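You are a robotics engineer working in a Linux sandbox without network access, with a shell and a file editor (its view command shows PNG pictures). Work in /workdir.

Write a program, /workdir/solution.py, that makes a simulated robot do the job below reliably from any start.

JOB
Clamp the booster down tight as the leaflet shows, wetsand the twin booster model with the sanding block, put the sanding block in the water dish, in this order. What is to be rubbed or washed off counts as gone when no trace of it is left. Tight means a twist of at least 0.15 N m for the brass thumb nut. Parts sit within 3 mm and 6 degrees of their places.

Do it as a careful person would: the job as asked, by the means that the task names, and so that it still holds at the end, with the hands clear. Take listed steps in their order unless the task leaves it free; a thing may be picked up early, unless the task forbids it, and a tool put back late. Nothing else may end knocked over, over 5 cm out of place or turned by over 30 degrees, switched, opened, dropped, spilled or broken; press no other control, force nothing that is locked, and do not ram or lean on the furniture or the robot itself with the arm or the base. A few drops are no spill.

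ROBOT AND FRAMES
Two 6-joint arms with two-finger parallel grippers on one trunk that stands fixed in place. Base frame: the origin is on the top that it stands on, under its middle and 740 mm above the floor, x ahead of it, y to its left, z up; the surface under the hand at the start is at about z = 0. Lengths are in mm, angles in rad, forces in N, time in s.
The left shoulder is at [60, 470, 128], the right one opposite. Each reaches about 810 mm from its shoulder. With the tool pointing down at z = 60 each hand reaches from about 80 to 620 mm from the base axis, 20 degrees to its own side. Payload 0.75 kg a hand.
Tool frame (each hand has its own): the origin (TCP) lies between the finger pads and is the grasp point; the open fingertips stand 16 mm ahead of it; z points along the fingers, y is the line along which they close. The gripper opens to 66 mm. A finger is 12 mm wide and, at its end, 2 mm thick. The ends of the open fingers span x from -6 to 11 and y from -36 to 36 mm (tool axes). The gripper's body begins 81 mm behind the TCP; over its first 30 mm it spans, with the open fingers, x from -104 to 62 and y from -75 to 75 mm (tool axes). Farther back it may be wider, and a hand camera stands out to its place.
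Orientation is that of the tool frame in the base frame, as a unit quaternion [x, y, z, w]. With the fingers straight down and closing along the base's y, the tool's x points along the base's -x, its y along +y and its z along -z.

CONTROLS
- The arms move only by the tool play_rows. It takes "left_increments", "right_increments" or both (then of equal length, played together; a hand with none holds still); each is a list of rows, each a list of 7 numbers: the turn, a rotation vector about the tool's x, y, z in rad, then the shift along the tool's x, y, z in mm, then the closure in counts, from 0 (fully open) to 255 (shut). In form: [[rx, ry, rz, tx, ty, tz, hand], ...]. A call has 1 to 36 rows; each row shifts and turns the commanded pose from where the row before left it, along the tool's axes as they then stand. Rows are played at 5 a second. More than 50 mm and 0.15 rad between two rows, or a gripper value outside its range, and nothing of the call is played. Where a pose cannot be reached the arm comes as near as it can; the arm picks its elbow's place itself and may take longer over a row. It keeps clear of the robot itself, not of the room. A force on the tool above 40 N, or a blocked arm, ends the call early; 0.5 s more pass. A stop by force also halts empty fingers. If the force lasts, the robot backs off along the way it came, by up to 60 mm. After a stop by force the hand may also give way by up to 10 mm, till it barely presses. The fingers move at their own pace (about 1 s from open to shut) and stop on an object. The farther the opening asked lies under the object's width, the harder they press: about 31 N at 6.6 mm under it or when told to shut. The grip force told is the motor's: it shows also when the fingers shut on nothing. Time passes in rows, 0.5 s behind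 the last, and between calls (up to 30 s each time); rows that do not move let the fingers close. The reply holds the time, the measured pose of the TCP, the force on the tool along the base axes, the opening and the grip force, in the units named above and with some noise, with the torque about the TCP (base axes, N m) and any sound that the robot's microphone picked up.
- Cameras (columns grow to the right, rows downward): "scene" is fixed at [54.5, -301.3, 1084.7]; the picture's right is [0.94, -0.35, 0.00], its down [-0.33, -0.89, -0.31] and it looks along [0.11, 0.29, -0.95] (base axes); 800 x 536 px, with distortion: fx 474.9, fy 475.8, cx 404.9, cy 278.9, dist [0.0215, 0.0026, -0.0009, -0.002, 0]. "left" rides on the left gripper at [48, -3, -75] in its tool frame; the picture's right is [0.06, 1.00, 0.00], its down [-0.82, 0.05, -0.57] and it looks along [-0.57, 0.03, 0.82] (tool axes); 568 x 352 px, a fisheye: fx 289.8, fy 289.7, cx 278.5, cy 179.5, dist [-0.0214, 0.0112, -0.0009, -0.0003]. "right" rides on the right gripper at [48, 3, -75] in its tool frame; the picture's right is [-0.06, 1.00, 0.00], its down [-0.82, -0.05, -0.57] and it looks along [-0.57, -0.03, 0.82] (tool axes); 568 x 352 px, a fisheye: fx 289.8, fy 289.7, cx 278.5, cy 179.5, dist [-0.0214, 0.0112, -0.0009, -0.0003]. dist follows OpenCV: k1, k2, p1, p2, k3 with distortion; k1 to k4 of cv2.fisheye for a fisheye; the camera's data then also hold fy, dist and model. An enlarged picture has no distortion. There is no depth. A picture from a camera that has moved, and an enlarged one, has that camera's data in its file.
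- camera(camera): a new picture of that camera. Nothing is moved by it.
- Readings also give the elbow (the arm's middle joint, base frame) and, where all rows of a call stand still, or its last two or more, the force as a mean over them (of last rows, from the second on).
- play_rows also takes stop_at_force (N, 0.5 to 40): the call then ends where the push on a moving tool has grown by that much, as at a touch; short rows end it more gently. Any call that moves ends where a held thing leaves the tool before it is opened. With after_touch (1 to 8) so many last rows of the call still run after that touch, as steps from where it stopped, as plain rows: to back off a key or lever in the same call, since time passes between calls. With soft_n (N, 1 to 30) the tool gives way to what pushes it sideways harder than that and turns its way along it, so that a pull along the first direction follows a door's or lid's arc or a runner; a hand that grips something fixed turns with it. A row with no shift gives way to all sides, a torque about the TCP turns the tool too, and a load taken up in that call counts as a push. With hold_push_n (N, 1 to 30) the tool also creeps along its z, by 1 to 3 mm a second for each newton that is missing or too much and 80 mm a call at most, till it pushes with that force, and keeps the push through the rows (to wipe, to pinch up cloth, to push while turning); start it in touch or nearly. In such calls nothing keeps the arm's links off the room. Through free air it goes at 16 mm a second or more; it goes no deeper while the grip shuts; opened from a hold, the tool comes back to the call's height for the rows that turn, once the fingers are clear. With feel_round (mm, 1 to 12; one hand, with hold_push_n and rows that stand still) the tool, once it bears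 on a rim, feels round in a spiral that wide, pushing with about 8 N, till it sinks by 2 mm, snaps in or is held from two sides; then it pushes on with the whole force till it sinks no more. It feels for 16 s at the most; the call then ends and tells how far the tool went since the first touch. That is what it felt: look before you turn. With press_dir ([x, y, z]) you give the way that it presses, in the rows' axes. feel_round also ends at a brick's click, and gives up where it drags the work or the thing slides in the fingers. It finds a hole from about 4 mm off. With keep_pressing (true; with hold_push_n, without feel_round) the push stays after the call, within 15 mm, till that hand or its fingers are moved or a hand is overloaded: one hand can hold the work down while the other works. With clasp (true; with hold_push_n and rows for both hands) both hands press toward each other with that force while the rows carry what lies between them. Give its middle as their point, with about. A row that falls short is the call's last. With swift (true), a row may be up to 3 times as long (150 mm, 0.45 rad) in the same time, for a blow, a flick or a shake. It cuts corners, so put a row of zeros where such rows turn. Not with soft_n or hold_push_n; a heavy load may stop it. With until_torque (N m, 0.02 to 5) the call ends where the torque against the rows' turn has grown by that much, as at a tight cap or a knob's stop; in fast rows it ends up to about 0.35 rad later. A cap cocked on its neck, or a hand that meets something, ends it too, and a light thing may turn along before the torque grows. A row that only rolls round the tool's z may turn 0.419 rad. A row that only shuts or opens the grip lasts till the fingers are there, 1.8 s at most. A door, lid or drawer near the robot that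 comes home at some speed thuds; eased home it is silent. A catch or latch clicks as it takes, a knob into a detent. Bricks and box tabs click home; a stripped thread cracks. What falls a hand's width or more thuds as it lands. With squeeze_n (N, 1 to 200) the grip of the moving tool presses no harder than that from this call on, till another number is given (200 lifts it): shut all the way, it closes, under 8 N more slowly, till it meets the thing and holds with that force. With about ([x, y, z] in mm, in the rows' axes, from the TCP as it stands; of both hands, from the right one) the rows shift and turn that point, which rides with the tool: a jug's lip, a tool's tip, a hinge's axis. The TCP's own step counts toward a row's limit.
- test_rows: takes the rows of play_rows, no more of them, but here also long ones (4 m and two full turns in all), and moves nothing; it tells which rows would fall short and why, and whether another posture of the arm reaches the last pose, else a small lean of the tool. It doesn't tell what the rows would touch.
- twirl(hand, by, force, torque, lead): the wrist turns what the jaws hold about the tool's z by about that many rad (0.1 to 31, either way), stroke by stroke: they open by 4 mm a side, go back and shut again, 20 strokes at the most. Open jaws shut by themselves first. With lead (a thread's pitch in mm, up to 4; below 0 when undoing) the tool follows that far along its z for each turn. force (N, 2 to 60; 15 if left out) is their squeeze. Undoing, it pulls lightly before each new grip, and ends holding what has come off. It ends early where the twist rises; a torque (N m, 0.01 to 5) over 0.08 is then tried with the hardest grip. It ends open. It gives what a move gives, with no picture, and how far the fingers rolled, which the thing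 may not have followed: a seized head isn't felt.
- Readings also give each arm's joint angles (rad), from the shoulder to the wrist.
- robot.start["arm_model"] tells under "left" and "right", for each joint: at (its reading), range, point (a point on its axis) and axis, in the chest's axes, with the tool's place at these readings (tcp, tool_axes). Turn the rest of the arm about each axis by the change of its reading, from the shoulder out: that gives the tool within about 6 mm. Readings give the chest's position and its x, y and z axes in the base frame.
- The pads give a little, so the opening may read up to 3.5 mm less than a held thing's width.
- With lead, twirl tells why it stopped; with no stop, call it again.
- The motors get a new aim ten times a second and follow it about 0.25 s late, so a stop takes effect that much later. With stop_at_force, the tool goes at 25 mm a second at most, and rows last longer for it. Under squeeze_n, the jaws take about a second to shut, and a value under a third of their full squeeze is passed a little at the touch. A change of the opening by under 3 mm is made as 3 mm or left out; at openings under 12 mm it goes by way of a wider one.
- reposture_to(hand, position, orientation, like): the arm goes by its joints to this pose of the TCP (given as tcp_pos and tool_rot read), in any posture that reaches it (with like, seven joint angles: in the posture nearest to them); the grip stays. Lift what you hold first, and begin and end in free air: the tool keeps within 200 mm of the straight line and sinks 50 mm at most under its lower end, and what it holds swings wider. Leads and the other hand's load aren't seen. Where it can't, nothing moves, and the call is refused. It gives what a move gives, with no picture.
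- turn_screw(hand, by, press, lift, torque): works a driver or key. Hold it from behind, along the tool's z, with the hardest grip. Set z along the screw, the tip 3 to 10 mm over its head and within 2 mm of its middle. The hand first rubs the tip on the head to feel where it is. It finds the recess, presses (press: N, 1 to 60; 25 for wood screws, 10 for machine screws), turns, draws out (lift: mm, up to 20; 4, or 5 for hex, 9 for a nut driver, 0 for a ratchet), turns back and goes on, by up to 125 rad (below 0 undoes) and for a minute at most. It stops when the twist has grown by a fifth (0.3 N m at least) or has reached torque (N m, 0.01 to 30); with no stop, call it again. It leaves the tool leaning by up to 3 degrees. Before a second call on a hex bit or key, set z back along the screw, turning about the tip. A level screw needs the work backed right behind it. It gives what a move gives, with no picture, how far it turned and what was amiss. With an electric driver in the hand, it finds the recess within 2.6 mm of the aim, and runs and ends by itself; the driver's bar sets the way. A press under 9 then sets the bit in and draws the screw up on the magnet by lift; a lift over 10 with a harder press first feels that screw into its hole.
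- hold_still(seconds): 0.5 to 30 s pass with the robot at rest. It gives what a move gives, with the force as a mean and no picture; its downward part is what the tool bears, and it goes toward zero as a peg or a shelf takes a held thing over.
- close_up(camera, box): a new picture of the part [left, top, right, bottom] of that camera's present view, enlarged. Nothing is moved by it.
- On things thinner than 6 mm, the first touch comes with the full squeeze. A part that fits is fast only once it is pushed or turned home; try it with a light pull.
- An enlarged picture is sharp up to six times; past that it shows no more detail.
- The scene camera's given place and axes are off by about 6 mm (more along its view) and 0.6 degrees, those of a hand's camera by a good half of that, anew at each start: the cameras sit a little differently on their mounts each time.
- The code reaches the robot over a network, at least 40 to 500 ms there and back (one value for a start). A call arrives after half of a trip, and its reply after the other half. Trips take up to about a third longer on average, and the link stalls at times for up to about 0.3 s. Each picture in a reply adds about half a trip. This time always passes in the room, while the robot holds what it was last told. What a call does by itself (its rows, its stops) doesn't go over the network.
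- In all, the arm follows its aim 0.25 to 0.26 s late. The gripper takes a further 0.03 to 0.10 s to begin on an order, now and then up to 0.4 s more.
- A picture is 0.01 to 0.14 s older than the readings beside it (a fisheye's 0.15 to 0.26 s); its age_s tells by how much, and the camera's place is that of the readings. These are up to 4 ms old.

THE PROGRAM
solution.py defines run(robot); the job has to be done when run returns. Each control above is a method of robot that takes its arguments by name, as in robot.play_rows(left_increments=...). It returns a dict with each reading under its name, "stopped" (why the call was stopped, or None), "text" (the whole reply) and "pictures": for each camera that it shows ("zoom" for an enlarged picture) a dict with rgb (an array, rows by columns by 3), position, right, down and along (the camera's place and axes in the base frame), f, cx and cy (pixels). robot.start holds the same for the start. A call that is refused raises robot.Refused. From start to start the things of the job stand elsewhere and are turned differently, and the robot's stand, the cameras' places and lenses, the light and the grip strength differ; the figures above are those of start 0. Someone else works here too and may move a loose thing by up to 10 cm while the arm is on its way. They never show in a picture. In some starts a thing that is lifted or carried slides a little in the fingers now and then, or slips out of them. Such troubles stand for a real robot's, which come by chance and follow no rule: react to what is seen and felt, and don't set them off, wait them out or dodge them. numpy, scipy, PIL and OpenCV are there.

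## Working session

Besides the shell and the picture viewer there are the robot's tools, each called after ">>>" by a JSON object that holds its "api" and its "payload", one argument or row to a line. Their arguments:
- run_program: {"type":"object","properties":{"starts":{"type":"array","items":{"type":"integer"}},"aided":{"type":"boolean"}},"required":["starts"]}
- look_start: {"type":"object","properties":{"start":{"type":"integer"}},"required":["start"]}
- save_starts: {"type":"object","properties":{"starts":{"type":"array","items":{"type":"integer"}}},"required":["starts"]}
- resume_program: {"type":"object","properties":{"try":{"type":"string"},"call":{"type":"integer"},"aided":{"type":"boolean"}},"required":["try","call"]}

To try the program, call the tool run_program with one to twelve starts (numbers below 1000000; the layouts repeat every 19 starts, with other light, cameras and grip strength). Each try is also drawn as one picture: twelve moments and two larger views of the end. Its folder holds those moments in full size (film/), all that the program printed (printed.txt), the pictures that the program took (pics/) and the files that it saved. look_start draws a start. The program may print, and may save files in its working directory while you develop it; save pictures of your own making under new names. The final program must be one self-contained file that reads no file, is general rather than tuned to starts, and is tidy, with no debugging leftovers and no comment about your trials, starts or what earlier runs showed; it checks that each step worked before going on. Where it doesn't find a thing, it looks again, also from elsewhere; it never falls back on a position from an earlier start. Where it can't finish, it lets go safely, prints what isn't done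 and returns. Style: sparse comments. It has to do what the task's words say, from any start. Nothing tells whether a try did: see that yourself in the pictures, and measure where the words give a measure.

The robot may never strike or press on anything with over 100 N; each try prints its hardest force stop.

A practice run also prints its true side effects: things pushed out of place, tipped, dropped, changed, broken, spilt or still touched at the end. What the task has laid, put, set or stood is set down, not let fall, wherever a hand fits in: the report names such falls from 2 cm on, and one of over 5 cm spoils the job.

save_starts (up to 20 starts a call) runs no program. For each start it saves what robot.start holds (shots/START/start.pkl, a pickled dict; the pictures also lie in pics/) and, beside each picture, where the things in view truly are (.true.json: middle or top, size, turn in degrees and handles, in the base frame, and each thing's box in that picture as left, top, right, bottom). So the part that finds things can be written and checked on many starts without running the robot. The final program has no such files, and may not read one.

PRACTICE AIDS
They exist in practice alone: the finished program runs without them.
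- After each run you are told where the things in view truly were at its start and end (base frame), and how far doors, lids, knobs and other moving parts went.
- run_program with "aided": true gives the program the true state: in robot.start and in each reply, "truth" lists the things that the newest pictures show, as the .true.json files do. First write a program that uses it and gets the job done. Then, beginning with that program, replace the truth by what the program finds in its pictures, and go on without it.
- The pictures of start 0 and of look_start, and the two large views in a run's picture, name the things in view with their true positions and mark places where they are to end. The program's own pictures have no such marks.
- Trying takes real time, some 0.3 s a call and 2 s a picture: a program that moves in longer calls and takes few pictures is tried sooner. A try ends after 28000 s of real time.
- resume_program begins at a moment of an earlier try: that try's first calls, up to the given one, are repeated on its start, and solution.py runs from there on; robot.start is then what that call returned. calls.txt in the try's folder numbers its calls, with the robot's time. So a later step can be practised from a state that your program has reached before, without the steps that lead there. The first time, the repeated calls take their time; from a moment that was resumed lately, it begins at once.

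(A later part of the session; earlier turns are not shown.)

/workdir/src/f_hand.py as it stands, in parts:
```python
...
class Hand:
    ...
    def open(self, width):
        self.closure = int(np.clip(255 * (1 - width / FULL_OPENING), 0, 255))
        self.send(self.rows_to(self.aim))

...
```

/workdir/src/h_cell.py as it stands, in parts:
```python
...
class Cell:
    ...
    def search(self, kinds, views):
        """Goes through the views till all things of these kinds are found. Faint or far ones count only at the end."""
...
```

>>> {"api": "run_program", "payload": {
  "starts": [400,402,403,405,407,408],
  "aided": true
}}

```text
start 400: the program ran to its end; ended at 2526 s after 1387 calls; force stops 0; side effects: none; picture: runs/059_start400/film.png
truly, at the start (base frame, mm): cradle plate middle [275.0, -152.0, 51.0], turned 1.0 degrees; twin booster model middle [425.0, 200.0, 24.0], turned -90.0 degrees; blue saddle middle [242.0, 98.0, 19.0], turned -46.0 degrees; blue saddle middle [265.0, 174.0, 19.0], turned -89.0 degrees; blue saddle middle [272.0, 239.0, 19.0], turned -153.0 degrees; orange clamp bar middle [155.0, 215.0, 11.0], turned -32.0 degrees; orange clamp bar middle [243.0, 351.0, 15.0], turned 36.0 degrees; brass thumb nut middle [487.0, 4.0, 16.0], turned -114.0 degrees; brass thumb nut middle [425.0, -386.0, 16.0], turned -151.0 degrees; sanding block middle [120.0, -261.0, 12.0], turned 139.0 degrees; wet dish top [260.0, -376.0, 13.0], turned -22.0 degrees; sanding board middle [360.0, -50.0, 4.0], turned -90.0 degrees; water dish middle [260.0, -376.0, 24.0], turned -22.0 degrees; cradle leaflet middle [635.0, -50.0, 133.0], turned -90.0 degrees
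truly, at the end (base frame, mm): cradle plate middle [275.0, -152.0, 51.0], turned 1.0 degrees; twin booster model middle [276.0, -151.0, 52.0], turned 1.0 degrees; blue saddle middle [275.0, -151.0, 33.0], turned -179.0 degrees; blue saddle middle [181.0, -153.0, 32.0], turned -179.0 degrees; blue saddle middle [369.0, -150.0, 34.0], turned 1.0 degrees; orange clamp bar middle [172.0, -18.0, 11.0], turned 1.0 degrees; orange clamp bar middle [243.0, 351.0, 15.0], turned 36.0 degrees; brass thumb nut middle [487.0, 4.0, 16.0], turned -114.0 degrees; brass thumb nut middle [425.0, -386.0, 16.0], turned -151.0 degrees; sanding block middle [120.0, -261.0, 12.0], turned 139.0 degrees; wet dish top [260.0, -376.0, 13.0], turned -22.0 degrees; water dish middle [260.0, -376.0, 24.0], turned -22.0 degrees; sanding board middle [360.0, -50.0, 4.0], turned -90.0 degrees
fitting a saddle: TEST DROP
fitting a saddle: TEST DROP
fitting a saddle: the saddle is not where it was seen
fitting a saddle: the left arm did not get there (stopped in row 4 (left hand): the held thing left the tool; the commanded pose is now the measured one)
fitting a saddle: TEST DROP
fitting a bar: TEST DROP
fitting a bar: the bar is not in the fingers
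fitting a bar: the bar is not in the fingers
fitting a bar: the bar is not in the fingers
fitting a bar: the bar is not in the fingers
fitting a bar: the bar is not in the fingers
FAILED fitting a bar

start 402: the program ran to its end; ended at 2947 s after 1734 calls; force stops 0; side effects: none; picture: runs/059_start402/film.png
truly, at the start (base frame, mm): cradle plate middle [313.0, -120.0, 52.0], turned -172.0 degrees; twin booster model middle [425.0, 100.0, 24.0], turned -90.0 degrees; blue saddle middle [321.0, 40.0, 19.0], turned -99.0 degrees; blue saddle middle [265.0, 74.0, 19.0], turned -89.0 degrees; blue saddle middle [114.0, 125.0, 11.0], turned 101.0 degrees; orange clamp bar middle [265.0, 174.0, 19.0], turned -90.0 degrees; orange clamp bar middle [265.0, 224.0, 19.0], turned -91.0 degrees; brass thumb nut middle [508.0, -148.0, 16.0], turned 119.0 degrees; brass thumb nut middle [474.0, -474.0, 16.0], turned -113.0 degrees; sanding block middle [181.0, -282.0, 17.0], turned 65.0 degrees; wet dish top [284.0, -408.0, 13.0], turned -135.0 degrees; sanding board middle [360.0, -150.0, 4.0], turned -90.0 degrees; water dish middle [284.0, -408.0, 24.0], turned -135.0 degrees; cradle leaflet middle [635.0, -150.0, 133.0], turned -90.0 degrees; folded blue t-shirt middle [387.0, 440.0, 31.0], turned -89.0 degrees; folded blue t-shirt middle [397.0, 444.0, 10.0], turned -91.0 degrees
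truly, at the end (base frame, mm): cradle plate middle [313.0, -120.0, 52.0], turned -172.0 degrees; twin booster model middle [313.0, -120.0, 53.0], turned 8.0 degrees; blue saddle middle [313.0, -120.0, 35.0], turned -172.0 degrees; blue saddle middle [220.0, -134.0, 35.0], turned 8.0 degrees; blue saddle middle [406.0, -106.0, 35.0], turned 8.0 degrees; orange clamp bar middle [220.0, -133.0, 70.0], turned -171.0 degrees; orange clamp bar middle [406.0, -106.0, 70.0], turned 8.0 degrees; brass thumb nut middle [251.0, -136.0, 72.0], turned 115.0 degrees; brass thumb nut middle [474.0, -474.0, 16.0], turned -113.0 degrees; sanding block middle [181.0, -282.0, 17.0], turned 66.0 degrees; wet dish top [284.0, -408.0, 13.0], turned -135.0 degrees; sanding board middle [360.0, -150.0, 4.0], turned -90.0 degrees; folded blue t-shirt middle [387.0, 440.0, 31.0], turned -89.0 degrees; cradle leaflet middle [635.0, -150.0, 133.0], turned -90.0 degrees; folded blue t-shirt middle [397.0, 444.0, 10.0], turned -91.0 degrees; water dish middle [284.0, -408.0, 24.0], turned -135.0 degrees
fitting a saddle: TEST DROP
fitting a saddle: TEST DROP
fitting a saddle: the saddle is not where it was seen
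fitting a saddle: TEST DROP
fitting a bar: TEST DROP
fitting a bar: TEST DROP
fitting a nut: TEST DROP
fitting a nut: not all things are found
fitting a nut: not all things are found
fitting a nut: not all things are found
fitting a nut: no hand gets at the nut
fitting a nut: not all things are found
FAILED fitting a nut

start 403: the program ran to its end; ended at 822 s after 423 calls; force stops 0; side effects: none; picture: runs/059_start403/film.png
truly, at the start (base frame, mm): cradle plate middle [250.0, -13.0, 52.0], turned -157.0 degrees; twin booster model middle [375.0, 250.0, 24.0], turned -90.0 degrees; blue saddle middle [61.0, 147.0, 11.0], turned 140.0 degrees; blue saddle middle [252.0, 161.0, 19.0], turned 83.0 degrees; blue saddle middle [215.0, 274.0, 19.0], turned -90.0 degrees; orange clamp bar middle [244.0, 327.0, 19.0], turned -113.0 degrees; orange clamp bar middle [195.0, 383.0, 19.0], turned 82.0 degrees; brass thumb nut middle [429.0, -70.0, 16.0], turned 28.0 degrees; brass thumb nut middle [418.0, -313.0, 16.0], turned 33.0 degrees; sanding block middle [137.0, -207.0, 17.0], turned -73.0 degrees; wet dish top [211.0, -312.0, 13.0], turned -15.0 degrees; water dish middle [211.0, -312.0, 24.0], turned -15.0 degrees; sanding board middle [310.0, 0.0, 4.0], turned -90.0 degrees; cradle leaflet middle [589.0, -9.0, 133.0], turned -90.0 degrees; folded blue t-shirt middle [337.0, 590.0, 31.0], turned -89.0 degrees; folded blue t-shirt middle [347.0, 594.0, 10.0], turned -91.0 degrees
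truly, at the end (base frame, mm): cradle plate middle [250.0, -13.0, 52.0], turned -157.0 degrees; twin booster model middle [375.0, 250.0, 24.0], turned -90.0 degrees; blue saddle middle [61.0, 147.0, 11.0], turned 140.0 degrees; blue saddle middle [265.0, 17.0, 35.0], turned 10.0 degrees; blue saddle middle [215.0, 274.0, 19.0], turned -90.0 degrees; orange clamp bar middle [244.0, 327.0, 19.0], turned -113.0 degrees; orange clamp bar middle [195.0, 383.0, 19.0], turned 82.0 degrees; brass thumb nut middle [429.0, -70.0, 16.0], turned 28.0 degrees; brass thumb nut middle [418.0, -313.0, 16.0], turned 33.0 degrees; sanding block middle [137.0, -207.0, 17.0], turned -73.0 degrees; wet dish top [211.0, -312.0, 13.0], turned -15.0 degrees; water dish middle [211.0, -312.0, 24.0], turned -15.0 degrees
fitting a saddle: TEST DROP
fitting a saddle: no hand gets at the saddle
fitting a saddle: no hand gets at the saddle
fitting a saddle: no hand gets at the saddle
fitting a saddle: no hand gets at the saddle
fitting a saddle: no hand gets at the saddle
FAILED fitting a saddle

start 405: the program ran to its end; ended at 988 s after 649 calls; force stops 0; side effects: none; picture: runs/059_start405/film.png
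truly, at the start (base frame, mm): cradle plate middle [281.0, -225.0, 51.0], turned -171.0 degrees; twin booster model middle [425.0, 100.0, 24.0], turned -90.0 degrees; blue saddle middle [316.0, 83.0, 19.0], turned 131.0 degrees; blue saddle middle [117.0, -54.0, 11.0], turned 175.0 degrees; blue saddle middle [142.0, 180.0, 11.0], turned 151.0 degrees; orange clamp bar middle [288.0, 207.0, 19.0], turned -143.0 degrees; orange clamp bar middle [180.0, 245.0, 15.0], turned -89.0 degrees; brass thumb nut middle [469.0, -208.0, 16.0], turned 69.0 degrees; brass thumb nut middle [487.0, -438.0, 16.0], turned -52.0 degrees; sanding block middle [70.0, -287.0, 12.0], turned 52.0 degrees; wet dish top [275.0, -460.0, 13.0], turned -90.0 degrees; sanding board middle [360.0, -150.0, 4.0], turned -90.0 degrees; water dish middle [275.0, -460.0, 24.0], turned -90.0 degrees; cradle leaflet middle [637.0, -169.0, 133.0], turned -88.0 degrees; folded blue t-shirt middle [387.0, 440.0, 31.0], turned -89.0 degrees; folded blue t-shirt middle [397.0, 444.0, 10.0], turned -91.0 degrees
truly, at the end (base frame, mm): cradle plate middle [281.0, -225.0, 51.0], turned -171.0 degrees; twin booster model middle [425.0, 100.0, 24.0], turned -90.0 degrees; blue saddle middle [188.0, -239.0, 32.0], turned -171.0 degrees; blue saddle middle [281.0, -224.0, 33.0], turned 10.0 degrees; blue saddle middle [338.0, -197.0, 31.0], turned 0.0 degrees; orange clamp bar middle [288.0, 207.0, 19.0], turned -143.0 degrees; orange clamp bar middle [180.0, 245.0, 15.0], turned -89.0 degrees; brass thumb nut middle [469.0, -208.0, 16.0], turned 69.0 degrees; brass thumb nut middle [487.0, -438.0, 16.0], turned -52.0 degrees; sanding block middle [70.0, -287.0, 12.0], turned 52.0 degrees; wet dish top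 [275.0, -460.0, 13.0], turned -90.0 degrees; water dish middle [275.0, -460.0, 24.0], turned -90.0 degrees
fitting a saddle: TEST DROP
fitting a saddle: no hand can bring the saddle to its place
fitting a saddle: TEST DROP
fitting a saddle: TEST DROP
fitting a saddle: no hand gets at the saddle
fitting a saddle: no hand gets at the saddle
fitting a saddle: no hand gets at the saddle
fitting a saddle: no hand gets at the saddle
fitting a saddle: no hand gets at the saddle
FAILED fitting a saddle

start 407: the program ran to its end; ended at 2571 s after 1774 calls; force stops 0; side effects: none; picture: runs/059_start407/film.png
truly, at the start (base frame, mm): cradle plate middle [316.0, -88.0, 52.0], turned 21.0 degrees; twin booster model middle [425.0, 200.0, 24.0], turned -90.0 degrees; blue saddle middle [127.0, 55.0, 11.0], turned 105.0 degrees; blue saddle middle [311.0, 86.0, 19.0], turned -180.0 degrees; blue saddle middle [194.0, 218.0, 18.0], turned -101.0 degrees; orange clamp bar middle [293.0, 362.0, 15.0], turned 138.0 degrees; orange clamp bar middle [105.0, 277.0, 11.0], turned 180.0 degrees; brass thumb nut middle [444.0, -257.0, 16.0], turned -14.0 degrees; brass thumb nut middle [420.0, -419.0, 16.0], turned 67.0 degrees; sanding block middle [217.0, -253.0, 20.0], turned -107.0 degrees; wet dish top [308.0, -370.0, 13.0], turned -13.0 degrees; sanding board middle [360.0, -50.0, 4.0], turned -90.0 degrees; water dish middle [308.0, -370.0, 24.0], turned -13.0 degrees; cradle leaflet middle [635.0, -50.0, 133.0], turned -90.0 degrees; folded blue t-shirt middle [387.0, 540.0, 31.0], turned -89.0 degrees
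truly, at the end (base frame, mm): cradle plate middle [316.0, -88.0, 52.0], turned 21.0 degrees; twin booster model middle [315.0, -89.0, 53.0], turned 21.0 degrees; blue saddle middle [229.0, -123.0, 35.0], turned 21.0 degrees; blue saddle middle [317.0, -88.0, 35.0], turned 21.0 degrees; blue saddle middle [403.0, -54.0, 35.0], turned -159.0 degrees; orange clamp bar middle [403.0, -54.0, 70.0], turned 21.0 degrees; orange clamp bar middle [228.0, -123.0, 70.0], turned 20.0 degrees; brass thumb nut middle [229.0, -123.0, 94.0], turned 119.0 degrees; brass thumb nut middle [406.0, -78.0, 89.0], turned 89.0 degrees; sanding block middle [217.0, -253.0, 20.0], turned -107.0 degrees; wet dish top [308.0, -370.0, 13.0], turned -13.0 degrees; cradle leaflet middle [635.0, -50.0, 133.0], turned -90.0 degrees; folded blue t-shirt middle [387.0, 540.0, 31.0], turned -89.0 degrees; folded blue t-shirt middle [397.0, 545.0, 10.0], turned -91.0 degrees; sanding board middle [360.0, -50.0, 4.0], turned -90.0 degrees; water dish middle [308.0, -370.0, 24.0], turned -13.0 degrees
fitting a saddle: TEST DROP
fitting a saddle: TEST DROP
fitting a saddle: TEST DROP
fitting a bar: TEST DROP
fitting a bar: TEST DROP
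fitting a bar: no hand can bring the bar to its place
fitting a bar: the fingers met something beside the bar
fitting a nut: TEST DROP
fitting a nut: TEST DROP
fitting a nut: no hand gets at the nut
fitting a nut: no hand gets at the nut
fitting a nut: no hand gets at the nut
fitting a nut: no hand gets at the nut
fitting a nut: no hand gets at the nut
FAILED fitting a nut

start 408: the program ran to its end; ended at 2466 s after 1165 calls; force stops 0; side effects: none; picture: runs/059_start408/film.png
truly, at the start (base frame, mm): cradle plate middle [317.0, -89.0, 52.0], turned 151.0 degrees; twin booster model middle [425.0, 200.0, 24.0], turned -90.0 degrees; blue saddle middle [119.0, 130.0, 11.0], turned -24.0 degrees; blue saddle middle [315.0, 175.0, 19.0], turned 101.0 degrees; blue saddle middle [289.0, 341.0, 19.0], turned 93.0 degrees; orange clamp bar middle [185.0, 218.0, 15.0], turned 160.0 degrees; orange clamp bar middle [199.0, 323.0, 15.0], turned 37.0 degrees; brass thumb nut middle [440.0, -264.0, 16.0], turned -71.0 degrees; brass thumb nut middle [373.0, -365.0, 16.0], turned -24.0 degrees; sanding block middle [137.0, -261.0, 12.0], turned 23.0 degrees; wet dish top [254.0, -364.0, 13.0], turned -76.0 degrees; sanding board middle [360.0, -50.0, 4.0], turned -90.0 degrees; cradle leaflet middle [635.0, -69.0, 133.0], turned -89.0 degrees; water dish middle [254.0, -364.0, 24.0], turned -76.0 degrees; folded blue t-shirt middle [387.0, 540.0, 31.0], turned -89.0 degrees; folded blue t-shirt middle [397.0, 545.0, 10.0], turned -91.0 degrees
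truly, at the end (base frame, mm): cradle plate middle [317.0, -89.0, 52.0], turned 151.0 degrees; twin booster model middle [425.0, 200.0, 24.0], turned -90.0 degrees; blue saddle middle [399.0, -135.0, 35.0], turned -30.0 degrees; blue saddle middle [317.0, -88.0, 35.0], turned -30.0 degrees; blue saddle middle [253.0, -16.0, 35.0], turned -59.0 degrees; orange clamp bar middle [185.0, 218.0, 15.0], turned 160.0 degrees; orange clamp bar middle [199.0, 323.0, 15.0], turned 37.0 degrees; brass thumb nut middle [440.0, -264.0, 16.0], turned -71.0 degrees; brass thumb nut middle [373.0, -365.0, 16.0], turned -24.0 degrees; sanding block middle [137.0, -261.0, 12.0], turned 23.0 degrees; wet dish top [254.0, -364.0, 13.0], turned -76.0 degrees; sanding board middle [360.0, -50.0, 4.0], turned -90.0 degrees; folded blue t-shirt middle [387.0, 540.0, 31.0], turned -89.0 degrees; cradle leaflet middle [635.0, -69.0, 133.0], turned -89.0 degrees; folded blue t-shirt middle [397.0, 545.0, 10.0], turned -91.0 degrees; water dish middle [254.0, -364.0, 24.0], turned -76.0 degrees
fitting a saddle: TEST DROP
fitting a saddle: TEST DROP
fitting a saddle: no hand gets at the saddle
fitting a saddle: no hand gets at the saddle
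fitting a saddle: TEST DROP
fitting a saddle: no hand gets at the saddle
fitting a saddle: no hand gets at the saddle
fitting a saddle: no hand gets at the saddle
fitting a saddle: no hand gets at the saddle
fitting a saddle: no hand gets at the saddle
FAILED fitting a saddle
```

```bash
cd /workdir; for s in 400 402 403 405 407 408; do echo "== $s"; grep -E "DROP (s|b|n)|STEP" runs/059_start$s/log.txt | cut -c1-220; done
```

```text
== 400
[163] DROP saddle {((285.0, -82.0, 26.0), 89.0, 90, (10.0, 68.0, 19.0))}
[265] STEP 0 fitting a saddle OK
[318] DROP saddle {((275.0, -153.0, 33.0), -179.0, 1, (-1.0, -3.0, 25.0)), ((209.0, -34.0, 15.0), 5.0, 90, (-66.0, 116.0, 8.0))}
[590] STEP 1 fitting a saddle OK
[644] DROP saddle {((360.0, -95.0, 30.0), 77.0, 89, (83.0, 54.0, 21.0)), ((275.0, -153.0, 33.0), -179.0, 1, (-2.0, -3.0, 25.0))}
[806] STEP 2 fitting a saddle OK
[873] STEP 3 fitting a booster OK
[897] DROP bar set()
[1387] STEP 4 fitting a bar FAILED
== 402
[106] DROP saddle {((329.0, -62.0, 30.0), 96.0, 90, (24.0, 58.0, 22.0))}
[234] STEP 0 fitting a saddle OK
[261] DROP saddle {((266.0, -29.0, 15.0), -119.0, 90, (-34.0, 100.0, 6.0)), ((313.0, -120.0, 35.0), -172.0, 0, (1.0, 3.0, 26.0))}
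[393] STEP 1 fitting a saddle OK
[451] DROP saddle {((352.0, -74.0, 35.0), -173.0, 0, (45.0, 43.0, 26.0)), ((313.0, -120.0, 35.0), -172.0, 0, (-0.0, 2.0, 27.0))}
[536] STEP 2 fitting a saddle OK
[573] STEP 3 fitting a booster OK
[601] DROP bar {((263.0, -36.0, 19.0), 125.0, 180, (-38.0, 92.0, 12.0))}
[713] STEP 4 fitting a bar OK
[768] DROP bar {((354.0, -51.0, 46.0), 8.0, 47, (49.0, 66.0, 38.0))}
[956] STEP 5 fitting a bar OK
[979] DROP nut {((251.0, -136.0, 72.0), 115.0, 3, (-63.0, -5.0, 65.0))}
[1734] STEP 6 fitting a nut FAILED
== 403
[105] DROP saddle {((265.0, 17.0, 35.0), 10.0, 0, (27.0, 22.0, 27.0))}
[423] STEP 0 fitting a saddle FAILED
== 405
[106] DROP saddle {((236.0, -155.0, 15.0), -130.0, 90, (-35.0, 80.0, 10.0))}
[316] STEP 0 fitting a saddle OK
[341] DROP saddle {((281.0, -224.0, 33.0), 10.0, 1, (-1.0, 3.0, 26.0)), ((206.0, -192.0, 33.0), -172.0, 1, (-70.0, 47.0, 27.0))}
[420] STEP 1 fitting a saddle OK
[476] DROP saddle {((281.0, -224.0, 33.0), 10.0, 1, (-3.0, 4.0, 25.0)), ((338.0, -197.0, 31.0), 0.0, 91, (58.0, 21.0, 23.0))}
[649] STEP 2 fitting a saddle FAILED
== 407
[108] DROP saddle {((336.0, -10.0, 28.0), 111.0, 103, (51.0, 64.0, 20.0))}
[210] STEP 0 fitting a saddle OK
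[236] DROP saddle {((184.0, -40.0, 23.0), -160.0, 18, (-101.0, 90.0, 13.0))}
[292] STEP 1 fitting a saddle OK
[347] DROP saddle {((362.0, -28.0, 35.0), 22.0, 0, (68.0, 38.0, 26.0)), ((316.0, -89.0, 35.0), 22.0, 0, (3.0, -2.0, 26.0))}
[433] STEP 2 fitting a saddle OK
[503] STEP 3 fitting a booster OK
[528] DROP bar {((180.0, 3.0, 11.0), 128.0, 90, (-91.0, 133.0, 3.0))}
[637] STEP 4 fitting a bar OK
[660] DROP bar {((423.0, 12.0, 15.0), -9.0, 90, (140.0, 54.0, 5.0))}
[935] STEP 5 fitting a bar OK
[957] DROP nut {((305.0, -173.0, 16.0), 7.0, 0, (-36.0, -76.0, 8.0))}
[1022] STEP 6 fitting a nut OK
[1044] DROP nut {((406.0, -78.0, 89.0), 89.0, 0, (91.0, -24.0, 82.0))}
[1774] STEP 7 fitting a nut FAILED
== 408
[104] DROP saddle {((307.0, -5.0, 31.0), -31.0, 18, (51.0, -64.0, 23.0))}
[152] STEP 0 fitting a saddle OK
[176] DROP saddle {((317.0, -88.0, 35.0), -30.0, 0, (1.0, 2.0, 25.0)), ((382.0, -118.0, 35.0), -28.0, 0, (-70.0, -3.0, 24.0))}
[358] STEP 1 fitting a saddle OK
[383] DROP saddle {((253.0, -16.0, 35.0), -59.0, 61, (92.0, -29.0, 27.0))}
[1165] STEP 2 fitting a saddle FAILED
```

```bash
cd /workdir && cat > t70.py <<'EOF'
import sys,re
run=sys.argv[1];n=int(sys.argv[2]);k=int(sys.argv[3]) if len(sys.argv)>3 else -1
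L=open(f'runs/{run}/log.txt').read().split('\n')
drops=[i for i,l in enumerate(L) if re.search(r'\] DROP ',l)]
i=drops[k] if drops else 0
kind=L[i].split()[2] if drops else sys.argv[4]
out=[]
for l in L[i+1:]:
    if 'settle' in l or 'CHECKPOINT' in l or '] rose' in l or 'resynced' in l or 'opened' in l: continue
    if 'candidate' in l:
        v=l.split(']')[-1].split()
        if float(v[3])<0.2 or float(v[0])<0.45: continue
    if '] survey' in l: l=l[:l.index('[(')]+' '.join(re.findall(r"\('%s', [^)]*\)"%kind,l))
    out.append(re.sub(' +',' ',l)[:170])
print('\n'.join(out[:n]))
EOF
for s in 403 405 408; do echo "== $s"; python t70.py 059_start$s 16; done
```

```text
== 403
[105] MISHAP fitting a saddle Mishap('TEST DROP') 
[122] candidate saddle [265.5 16.8 21.3] ypr[10. -1.2 -0.5] 0.89 0.83 1.0 0.65
[122] survey 0 ('saddle', [59.0, 145.0, 11.0], 1.0) ('saddle', [213.0, 274.0, 18.0], 1.0) ('saddle', [267.0, 18.0, 25.0], 1.0)
[122] MISHAP fitting a saddle Mishap('no hand gets at the saddle') 
[134] candidate saddle [265.5 16.8 21.4] ypr[10. -1.2 -0.5] 0.89 0.83 1.0 0.65
[134] survey 0 ('saddle', [59.0, 145.0, 11.0], 1.0) ('saddle', [213.0, 274.0, 18.0], 1.0) ('saddle', [267.0, 18.0, 25.0], 1.0)
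[134] MISHAP fitting a saddle Mishap('no hand gets at the saddle') 
[144] fit plate 0.69/0.82 [249.8 -13.7 7.4] ypr[23.1 -0.2 0.3] moved [ 0.5 -0.1 -0.4]
[160] candidate booster [371.9 253.3 10.7] ypr[-89.6 1.3 -2.1] 0.72 0.36 0.94 0.5
[160] candidate booster [370.7 288.5 12.6] ypr[-90.3 0.3 -2.6] 0.58 0.05 0.94 0.5
[160] candidate saddle [215.7 275.3 5.9] ypr[89.7 0.1 0.2] 0.88 0.8 1.0 0.65
[160] candidate saddle [ 60.1 147.4 -3.9] ypr[139.7 0.2 -0.1] 0.83 0.77 1.0 0.53
[160] candidate saddle [266. 15.5 18.8] ypr[ 9.5 -0.2 0.2] 0.71 0.42 0.91 0.69
[160] candidate nut [423.3 -61.8 8.7] ypr[0.5 0.2 0.6] 0.65 0.6 0.84 0.4
[160] candidate nut [ 410.2 -298. 8.5] ypr[ 0.6 -0.1 0.8] 0.55 0.51 0.86 0.34
[160] candidate bar [196.2 385.2 6.7] ypr[81.3 -1.5 0.2] 0.95 0.86 0.67 0.48
== 405
[476] MISHAP fitting a saddle Mishap('TEST DROP') 
[499] candidate saddle [ 351.5 -196.9 20.1] ypr[-138.9 -89.4 156. ] 0.88 0.86 1.0 0.6
[499] survey 0 ('saddle', [284.0, -227.0, 33.0], 1.0) ('saddle', [190.0, -242.0, 32.0], 1.0) ('saddle', [341.0, -200.0, 21.0], -0.01)
[499] MISHAP fitting a saddle Mishap('no hand gets at the saddle') 
[513] candidate saddle [ 351.5 -196.9 20.1] ypr[-136.8 -89.4 153.8] 0.88 0.86 1.0 0.6
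[513] survey 0 ('saddle', [284.0, -227.0, 33.0], 1.0) ('saddle', [190.0, -242.0, 32.0], 1.0) ('saddle', [341.0, -200.0, 21.0], -0.01)
[513] MISHAP fitting a saddle Mishap('no hand gets at the saddle') 
[523] fit plate 0.72/0.77 [ 283.1 -228.8 6.1] ypr[ 9.1 -0.4 -0.3] moved [-1.4 -1.3 -2.2]
[542] candidate booster [424.5 101.5 13.1] ypr[-89.6 0.8 -1.6] 0.77 0.54 0.93 0.5
[542] candidate booster [422.9 140.5 15. ] ypr[-90.7 -0.4 -2.1] 0.58 0.16 0.93 0.5
[542] candidate block [ 72.6 -283.1 2.5] ypr[52.9 -1.4 -0.5] 0.45 0.44 1.0 0.46
[542] candidate block [165.3 237. 4.9] ypr[ 0.7 -0.5 -17.5] 0.45 0.36 1.0 0.25
[542] candidate nut [ 466.3 -201.6 12.1] ypr[-0.9 -0. 0.2] 0.57 0.52 0.85 0.36
[542] candidate nut [ 86.5 -289.6 6.6] ypr[ 29.8 -36.1 6.9] 0.45 0.06 0.95 0.52
[542] candidate nut [322.2 182.2 17. ] ypr[-153.8 -86.5 -169. ] 0.5 0.26 0.9 0.25
[542] candidate bar [295. 203.8 4.7] ypr[36.9 -2.1 -0.5] 0.91 0.85 0.66 0.43
== 408
[383] MISHAP fitting a saddle Mishap('TEST DROP') 
[404] candidate saddle [255.8 -3.1 10.8] ypr[ -7.7 -87.9 129.7] 0.74 0.69 1.0 0.62
[404] survey 0 ('saddle', [320.0, -86.0, 34.0], 1.0) ('saddle', [402.0, -133.0, 37.0], 1.0) ('saddle', [258.0, -11.0, 22.0], -0.02)
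[404] MISHAP fitting a saddle Mishap('no hand gets at the saddle') 
[416] candidate saddle [260. -4.3 2.7] ypr[167.6 -78.2 -45.3] 0.75 0.69 1.0 0.61
[416] survey 1 ('saddle', [320.0, -86.0, 34.0], 1.0) ('saddle', [402.0, -133.0, 37.0], 1.0)
[432] candidate saddle [260. -4.3 2.7] ypr[167.9 -78.2 -45.6] 0.75 0.68 1.0 0.61
[432] survey 2 ('saddle', [320.0, -86.0, 34.0], 1.0) ('saddle', [402.0, -133.0, 37.0], 1.0)
[447] candidate saddle [255.5 -20.2 15. ] ypr[112.6 -11.9 6.1] 0.48 0.45 1.0 0.51
[447] survey 2 ('saddle', [320.0, -86.0, 34.0], 1.0) ('saddle', [402.0, -133.0, 37.0], 1.0)
[465] candidate saddle [254.4 9.7 17.7] ypr[124. -62.6 -4.1] 0.48 0.37 1.0 0.58
[465] survey 2 ('saddle', [320.0, -86.0, 34.0], 1.0) ('saddle', [402.0, -133.0, 37.0], 1.0)
[478] survey 2 ('saddle', [320.0, -86.0, 34.0], 1.0) ('saddle', [402.0, -133.0, 37.0], 1.0)
[490] survey 2 ('saddle', [320.0, -86.0, 34.0], 1.0) ('saddle', [402.0, -133.0, 37.0], 1.0)
[501] survey 2 ('saddle', [320.0, -86.0, 34.0], 1.0) ('saddle', [402.0, -133.0, 37.0], 1.0)
[512] survey 2 ('saddle', [320.0, -86.0, 34.0], 1.0) ('saddle', [402.0, -133.0, 37.0], 1.0)
```

```bash
cd /workdir && python t70.py 059_start400 400 | grep -v "candidate [^b]\|candidate b[lo]" | head -50; echo; python t70.py 059_start407 400 | grep "nut" | head -14; echo;  python t70.py 059_start402 400 | grep "candidate nut\|MISH" | head -24
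```

```text
[897] MISHAP fitting a bar Mishap('TEST DROP') 
[917] candidate bar [207.1 311.3 -3.1] ypr[-179.8 14.4 0.3] 0.54 0.43 0.67 0.54
[917] candidate bar [209.3 263.1 -11.8] ypr[-179.9 14.5 1.2] 0.59 0.3 0.67 0.47
[917] candidate bar [208.8 284.4 -9.7] ypr[-179.8 14.5 1.4] 0.57 0.29 0.67 0.47
[917] survey 1 ('bar', [241.0, 354.0, 20.0], 0.99)
[935] candidate bar [ 221.6 -403.9 16.8] ypr[ 13.9 76.8 -166.4] 0.52 0.22 0.9 0.45
[935] survey 1 ('bar', [241.0, 354.0, 20.0], 0.99)
[946] candidate bar [523.2 79.5 33. ] ypr[ 0.3 -14.1 0.5] 0.66 0.04 0.67 0.83
[946] survey 1 ('bar', [241.0, 354.0, 20.0], 0.99)
[959] candidate bar [ 383.2 -135.1 7.3] ypr[128. 82.5 127.5] 0.53 0.43 0.9 0.31
[959] candidate bar [ 191.3 -448.5 0.7] ypr[141.2 4.5 -15.7] 0.45 0.16 0.63 0.7
[959] candidate bar [ 384.8 -159.2 25.5] ypr[-142.9 84.7 -143.8] 0.51 0.37 0.89 0.31
[959] candidate bar [ 365.2 -180.6 22.5] ypr[ 73.6 -77.9 16.3] 0.55 0.33 1.0 0.31
[959] survey 2 ('bar', [241.0, 354.0, 20.0], 0.99)
[970] candidate bar [174.2 -30.1 16.3] ypr[-178.8 1.2 -178.3] 0.7 0.68 0.89 0.64
[970] candidate bar [175.7 -50.4 -6.8] ypr[ 2.1 -3.2 -0.8] 0.48 0.42 0.66 0.61
[970] candidate bar [ 165.8 -147.7 12. ] ypr[-97.8 -87.3 98.3] 0.45 0.33 0.95 0.53
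[970] candidate bar [207.6 290.4 -11. ] ypr[-179.8 10.1 5.3] 0.49 0.2 0.67 0.42
[970] survey 2 ('bar', [241.0, 354.0, 20.0], 0.99) ('bar', [174.0, -21.0, 12.0], -1.0)
[970] meeting bar left 32 -10 [ 0. -29.2 21.4] 12.4 [320 120 185] 0 [[0.5, -0.0, 2.2, 1.6, 0.9, -2.1], [1.0, 0.5, 1.5, 1.6, 0.5, 1.3], [0.2, -0.2, 2.2, 1.4, 1.2, -2.0], [
[975] fit bar 0.76/1.00 [175.8 -16.7 21.4] ypr[-178.7 0.4 -179.2] moved [ 2.2 3.8 -2. ]
[977] fit bar 0.72/1.00 [176.4 -16.4 21.4] ypr[-178.6 0.2 -178.9] moved [ 0.6 0.4 -0.6]
[982] l {'stop_at_force': 12} at [175.5 -7.9 27.6] f [0.1, -0.5, 4.1] gap 30.0 
[984] l {'squeeze_n': 200} at [175. -7.6 25.1] f [0.1, 3.3, 3.2] gap 0.0 
[984] shut 0.0 24.2 [-1.3 0.4 0.1]
[986] MISHAP fitting a bar Mishap('the bar is not in the fingers') 
[1006] candidate bar [208.2 312.4 1.1] ypr[ 0.1 -13. -0.4] 0.55 0.51 0.67 0.5
[1006] candidate bar [209. 253.6 -8.9] ypr[ 0.2 -15. -4.3] 0.56 0.23 0.67 0.46
[1006] candidate bar [209.4 163.9 -12.2] ypr[-179.9 13.3 -1.8] 0.61 0.31 0.61 0.47
[1006] candidate bar [208.4 93. -6.6] ypr[ -0. -14.3 -2.2] 0.58 0.15 0.66 0.46
[1006] survey 1 ('bar', [241.0, 354.0, 20.0], 0.99)
[1023] candidate bar [ 221.9 -404. 15.6] ypr[ 12.9 76.8 -167.3] 0.52 0.21 0.91 0.45
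[1023] candidate bar [185.9 -88.1 17.6] ypr[176. 86. 9.7] 0.45 0.11 0.89 0.56
[1023] survey 1 ('bar', [241.0, 354.0, 20.0], 0.99)
[1034] candidate bar [ 420.5 -132.4 27.5] ypr[ 51.7 -82.8 -50.7] 0.53 0.13 0.98 0.33
[1034] survey 1 ('bar', [241.0, 354.0, 20.0], 0.99)
[1047] candidate bar [ 384. -136.9 18.8] ypr[-175.6 85.5 -176.3] 0.49 0.32 0.89 0.31
[1047] candidate bar [ 383.7 -163.5 9.4] ypr[176.7 85.2 175.9] 0.52 0.39 0.9 0.31
[1047] candidate bar [ 364.9 -181.4 19.5] ypr[ 73.8 -77.7 16.2] 0.55 0.33 1.0 0.31
[1047] survey 2 ('bar', [241.0, 354.0, 20.0], 0.99)
[1058] candidate bar [174.7 -30.3 16.6] ypr[-179.2 0.9 -178.5] 0.69 0.66 0.89 0.64
[1058] candidate bar [175.1 -48.7 -3.2] ypr[ 1.8 -1.6 4.9] 0.54 0.51 0.65 0.65
[1058] candidate bar [ 165.6 -145. 13.3] ypr[-97.2 -87.2 97.7] 0.45 0.34 0.95 0.52
[1058] candidate bar [207.2 304.6 -8.2] ypr[179.8 10.2 -5.5] 0.52 0.34 0.67 0.44
[1058] survey 2 ('bar', [241.0, 354.0, 20.0], 0.99) ('bar', [174.0, -22.0, 12.0], -1.0)
[1058] meeting bar left 32 -10 [ 0. -29.2 21.4] 12.4 [320 120 185] 0 [[0.5, -0.0, 2.2, 1.6, 0.9, -2.1], [1.0, 0.5, 1.5, 1.6, 0.5, 1.3], [0.2, -0.2, 2.2, 1.4, 1.2, -2.0], 
[1063] fit bar 0.75/1.00 [176.8 -17.9 21.2] ypr[-179.1 0.3 -178.8] moved [ 2.7 3.5 -2. ]
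[1065] fit bar 0.73/1.00 [177. -17.7 21.7] ypr[-179. 0.2 -179.1] moved [ 0.2 0.4 -0.3]
[1071] l {'stop_at_force': 12} at [177.1 -8.7 26.7] f [0.3, -0.8, 1.9] gap 29.9 
[1073] l {'squeeze_n': 200} at [177.1 -8.5 25.2] f [1.5, 1.4, 3.1] gap 0.0 

[1044] MISHAP fitting a nut Mishap('TEST DROP') 
[1063] candidate nut [427.3 -67.4 26.1] ypr[ 1.3 -18.7 4.5] 0.66 0.59 0.81 0.5
[1063] survey 0 ('nut', [224.0, -123.0, 85.0], 1.0) ('nut', [429.0, -66.0, 24.0], 0.94)
[1063] MISHAP fitting a nut Mishap('no hand gets at the nut') 
[1077] candidate nut [427.5 -67.4 26.1] ypr[ 1.1 -19. 4.6] 0.66 0.59 0.81 0.5
[1077] survey 1 ('nut', [224.0, -123.0, 85.0], 1.0)
[1095] candidate nut [427.6 -67.3 25.7] ypr[ 1.3 -18.9 4.6] 0.66 0.59 0.81 0.5
[1095] survey 2 ('nut', [224.0, -123.0, 85.0], 1.0)
[1110] survey 2 ('nut', [224.0, -123.0, 85.0], 1.0)
[1128] candidate nut [ 198.6 -282.6 36.7] ypr[70. 69.1 -0.9] 0.46 0.45 0.9 0.68
[1128] survey 2 ('nut', [224.0, -123.0, 85.0], 1.0)
[1139] survey 2 ('nut', [224.0, -123.0, 85.0], 1.0)
[1152] survey 2 ('nut', [224.0, -123.0, 85.0], 1.0)
[1163] survey 2 ('nut', [224.0, -123.0, 85.0], 1.0)

[979] MISHAP fitting a nut Mishap('TEST DROP') 
[1000] candidate nut [416.6 -71.4 27.4] ypr[ 6.8 72.9 -0.5] 0.47 0.29 0.9 0.31
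[1016] candidate nut [416.6 -71.4 27.5] ypr[ 6.9 72.8 -0.4] 0.47 0.29 0.91 0.31
[1049] candidate nut [ 462.8 -476. 12.6] ypr[2.3 0.2 0.6] 0.79 0.76 0.8 0.46
[1049] candidate nut [ 165.2 -304.2 17.9] ypr[79.3 73.3 6.6] 0.58 0.46 0.9 0.63
[1060] candidate nut [ 398.5 -185.1 34.2] ypr[-172.8 79.9 179.9] 0.56 0.21 0.91 0.39
[1060] candidate nut [ 173.6 -290.7 -15.4] ypr[ 26.3 -37.3 3.1] 0.48 0.21 0.92 0.58
[1060] candidate nut [ 396. -173.8 16.3] ypr[-170.3 80.4 -176.8] 0.55 0.11 0.91 0.34
[1073] candidate nut [ 471.6 -470.6 12.7] ypr[-0.4 -0.8 0.8] 0.76 0.72 0.82 0.45
[1073] candidate nut [ 217.7 -144.3 40.7] ypr[ 3.7 -50.6 3.8] 0.54 0.11 0.91 0.22
[1095] candidate nut [ 256.5 -111.4 41.8] ypr[-1.1 3.1 8.7] 0.5 0.43 0.77 0.58
[1095] candidate nut [ 465.2 -476.3 12.3] ypr[-2.4 -0.1 0.7] 0.78 0.75 0.77 0.46
[1110] candidate nut [ 465.5 -461. 10.5] ypr[ 1.6 -0.1 0.5] 0.53 0.46 0.87 0.33
[1110] candidate nut [ 258.2 -251.5 21.7] ypr[ 179.1 -89.6 -164.7] 0.56 0.2 0.91 0.28
[1125] candidate nut [ 463.8 -476.5 10.7] ypr[-0.1 -0.5 0. ] 0.81 0.77 0.83 0.46
[1125] MISHAP fitting a nut Mishap('not all things are found') 
[1145] candidate nut [416.6 -71.4 27.4] ypr[ 6.6 72.8 -0.6] 0.47 0.29 0.9 0.31
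[1161] candidate nut [416.6 -71.4 27.5] ypr[ 6.9 72.9 -0.3] 0.47 0.29 0.91 0.31
[1194] candidate nut [ 463. -476.1 12.3] ypr[1.2 0.2 0.6] 0.78 0.76 0.8 0.46
[1194] candidate nut [ 165.2 -304.1 17.1] ypr[65.4 73.4 -6.5] 0.59 0.46 0.91 0.63
[1205] candidate nut [ 398.4 -186.9 32.6] ypr[-171.6 80.1 -178.9] 0.56 0.21 0.91 0.29
[1205] candidate nut [ 395.9 -164.8 33.4] ypr[-175.1 80. 177.9] 0.57 0.11 0.91 0.27
[1218] candidate nut [ 471.7 -470.6 12.7] ypr[ 0.3 -0.7 0.6] 0.76 0.72 0.82 0.45
[1218] candidate nut [ 216.9 -144.1 39.9] ypr[ 7.3 -50.8 1.2] 0.54 0.11 0.91 0.22
```

```bash
cd /workdir && python - <<'EOF'
from PIL import Image
import numpy as np
ims=[np.array(Image.open(f'runs/059_start{s}/film.png').convert('RGB'))[600:,:640] for s in (400,402,403,405,407,408)]
Image.fromarray(np.vstack([np.hstack(ims[:3]),np.hstack(ims[3:])])).save('v/ends.png')
EOF
```

```text
(no output)
```

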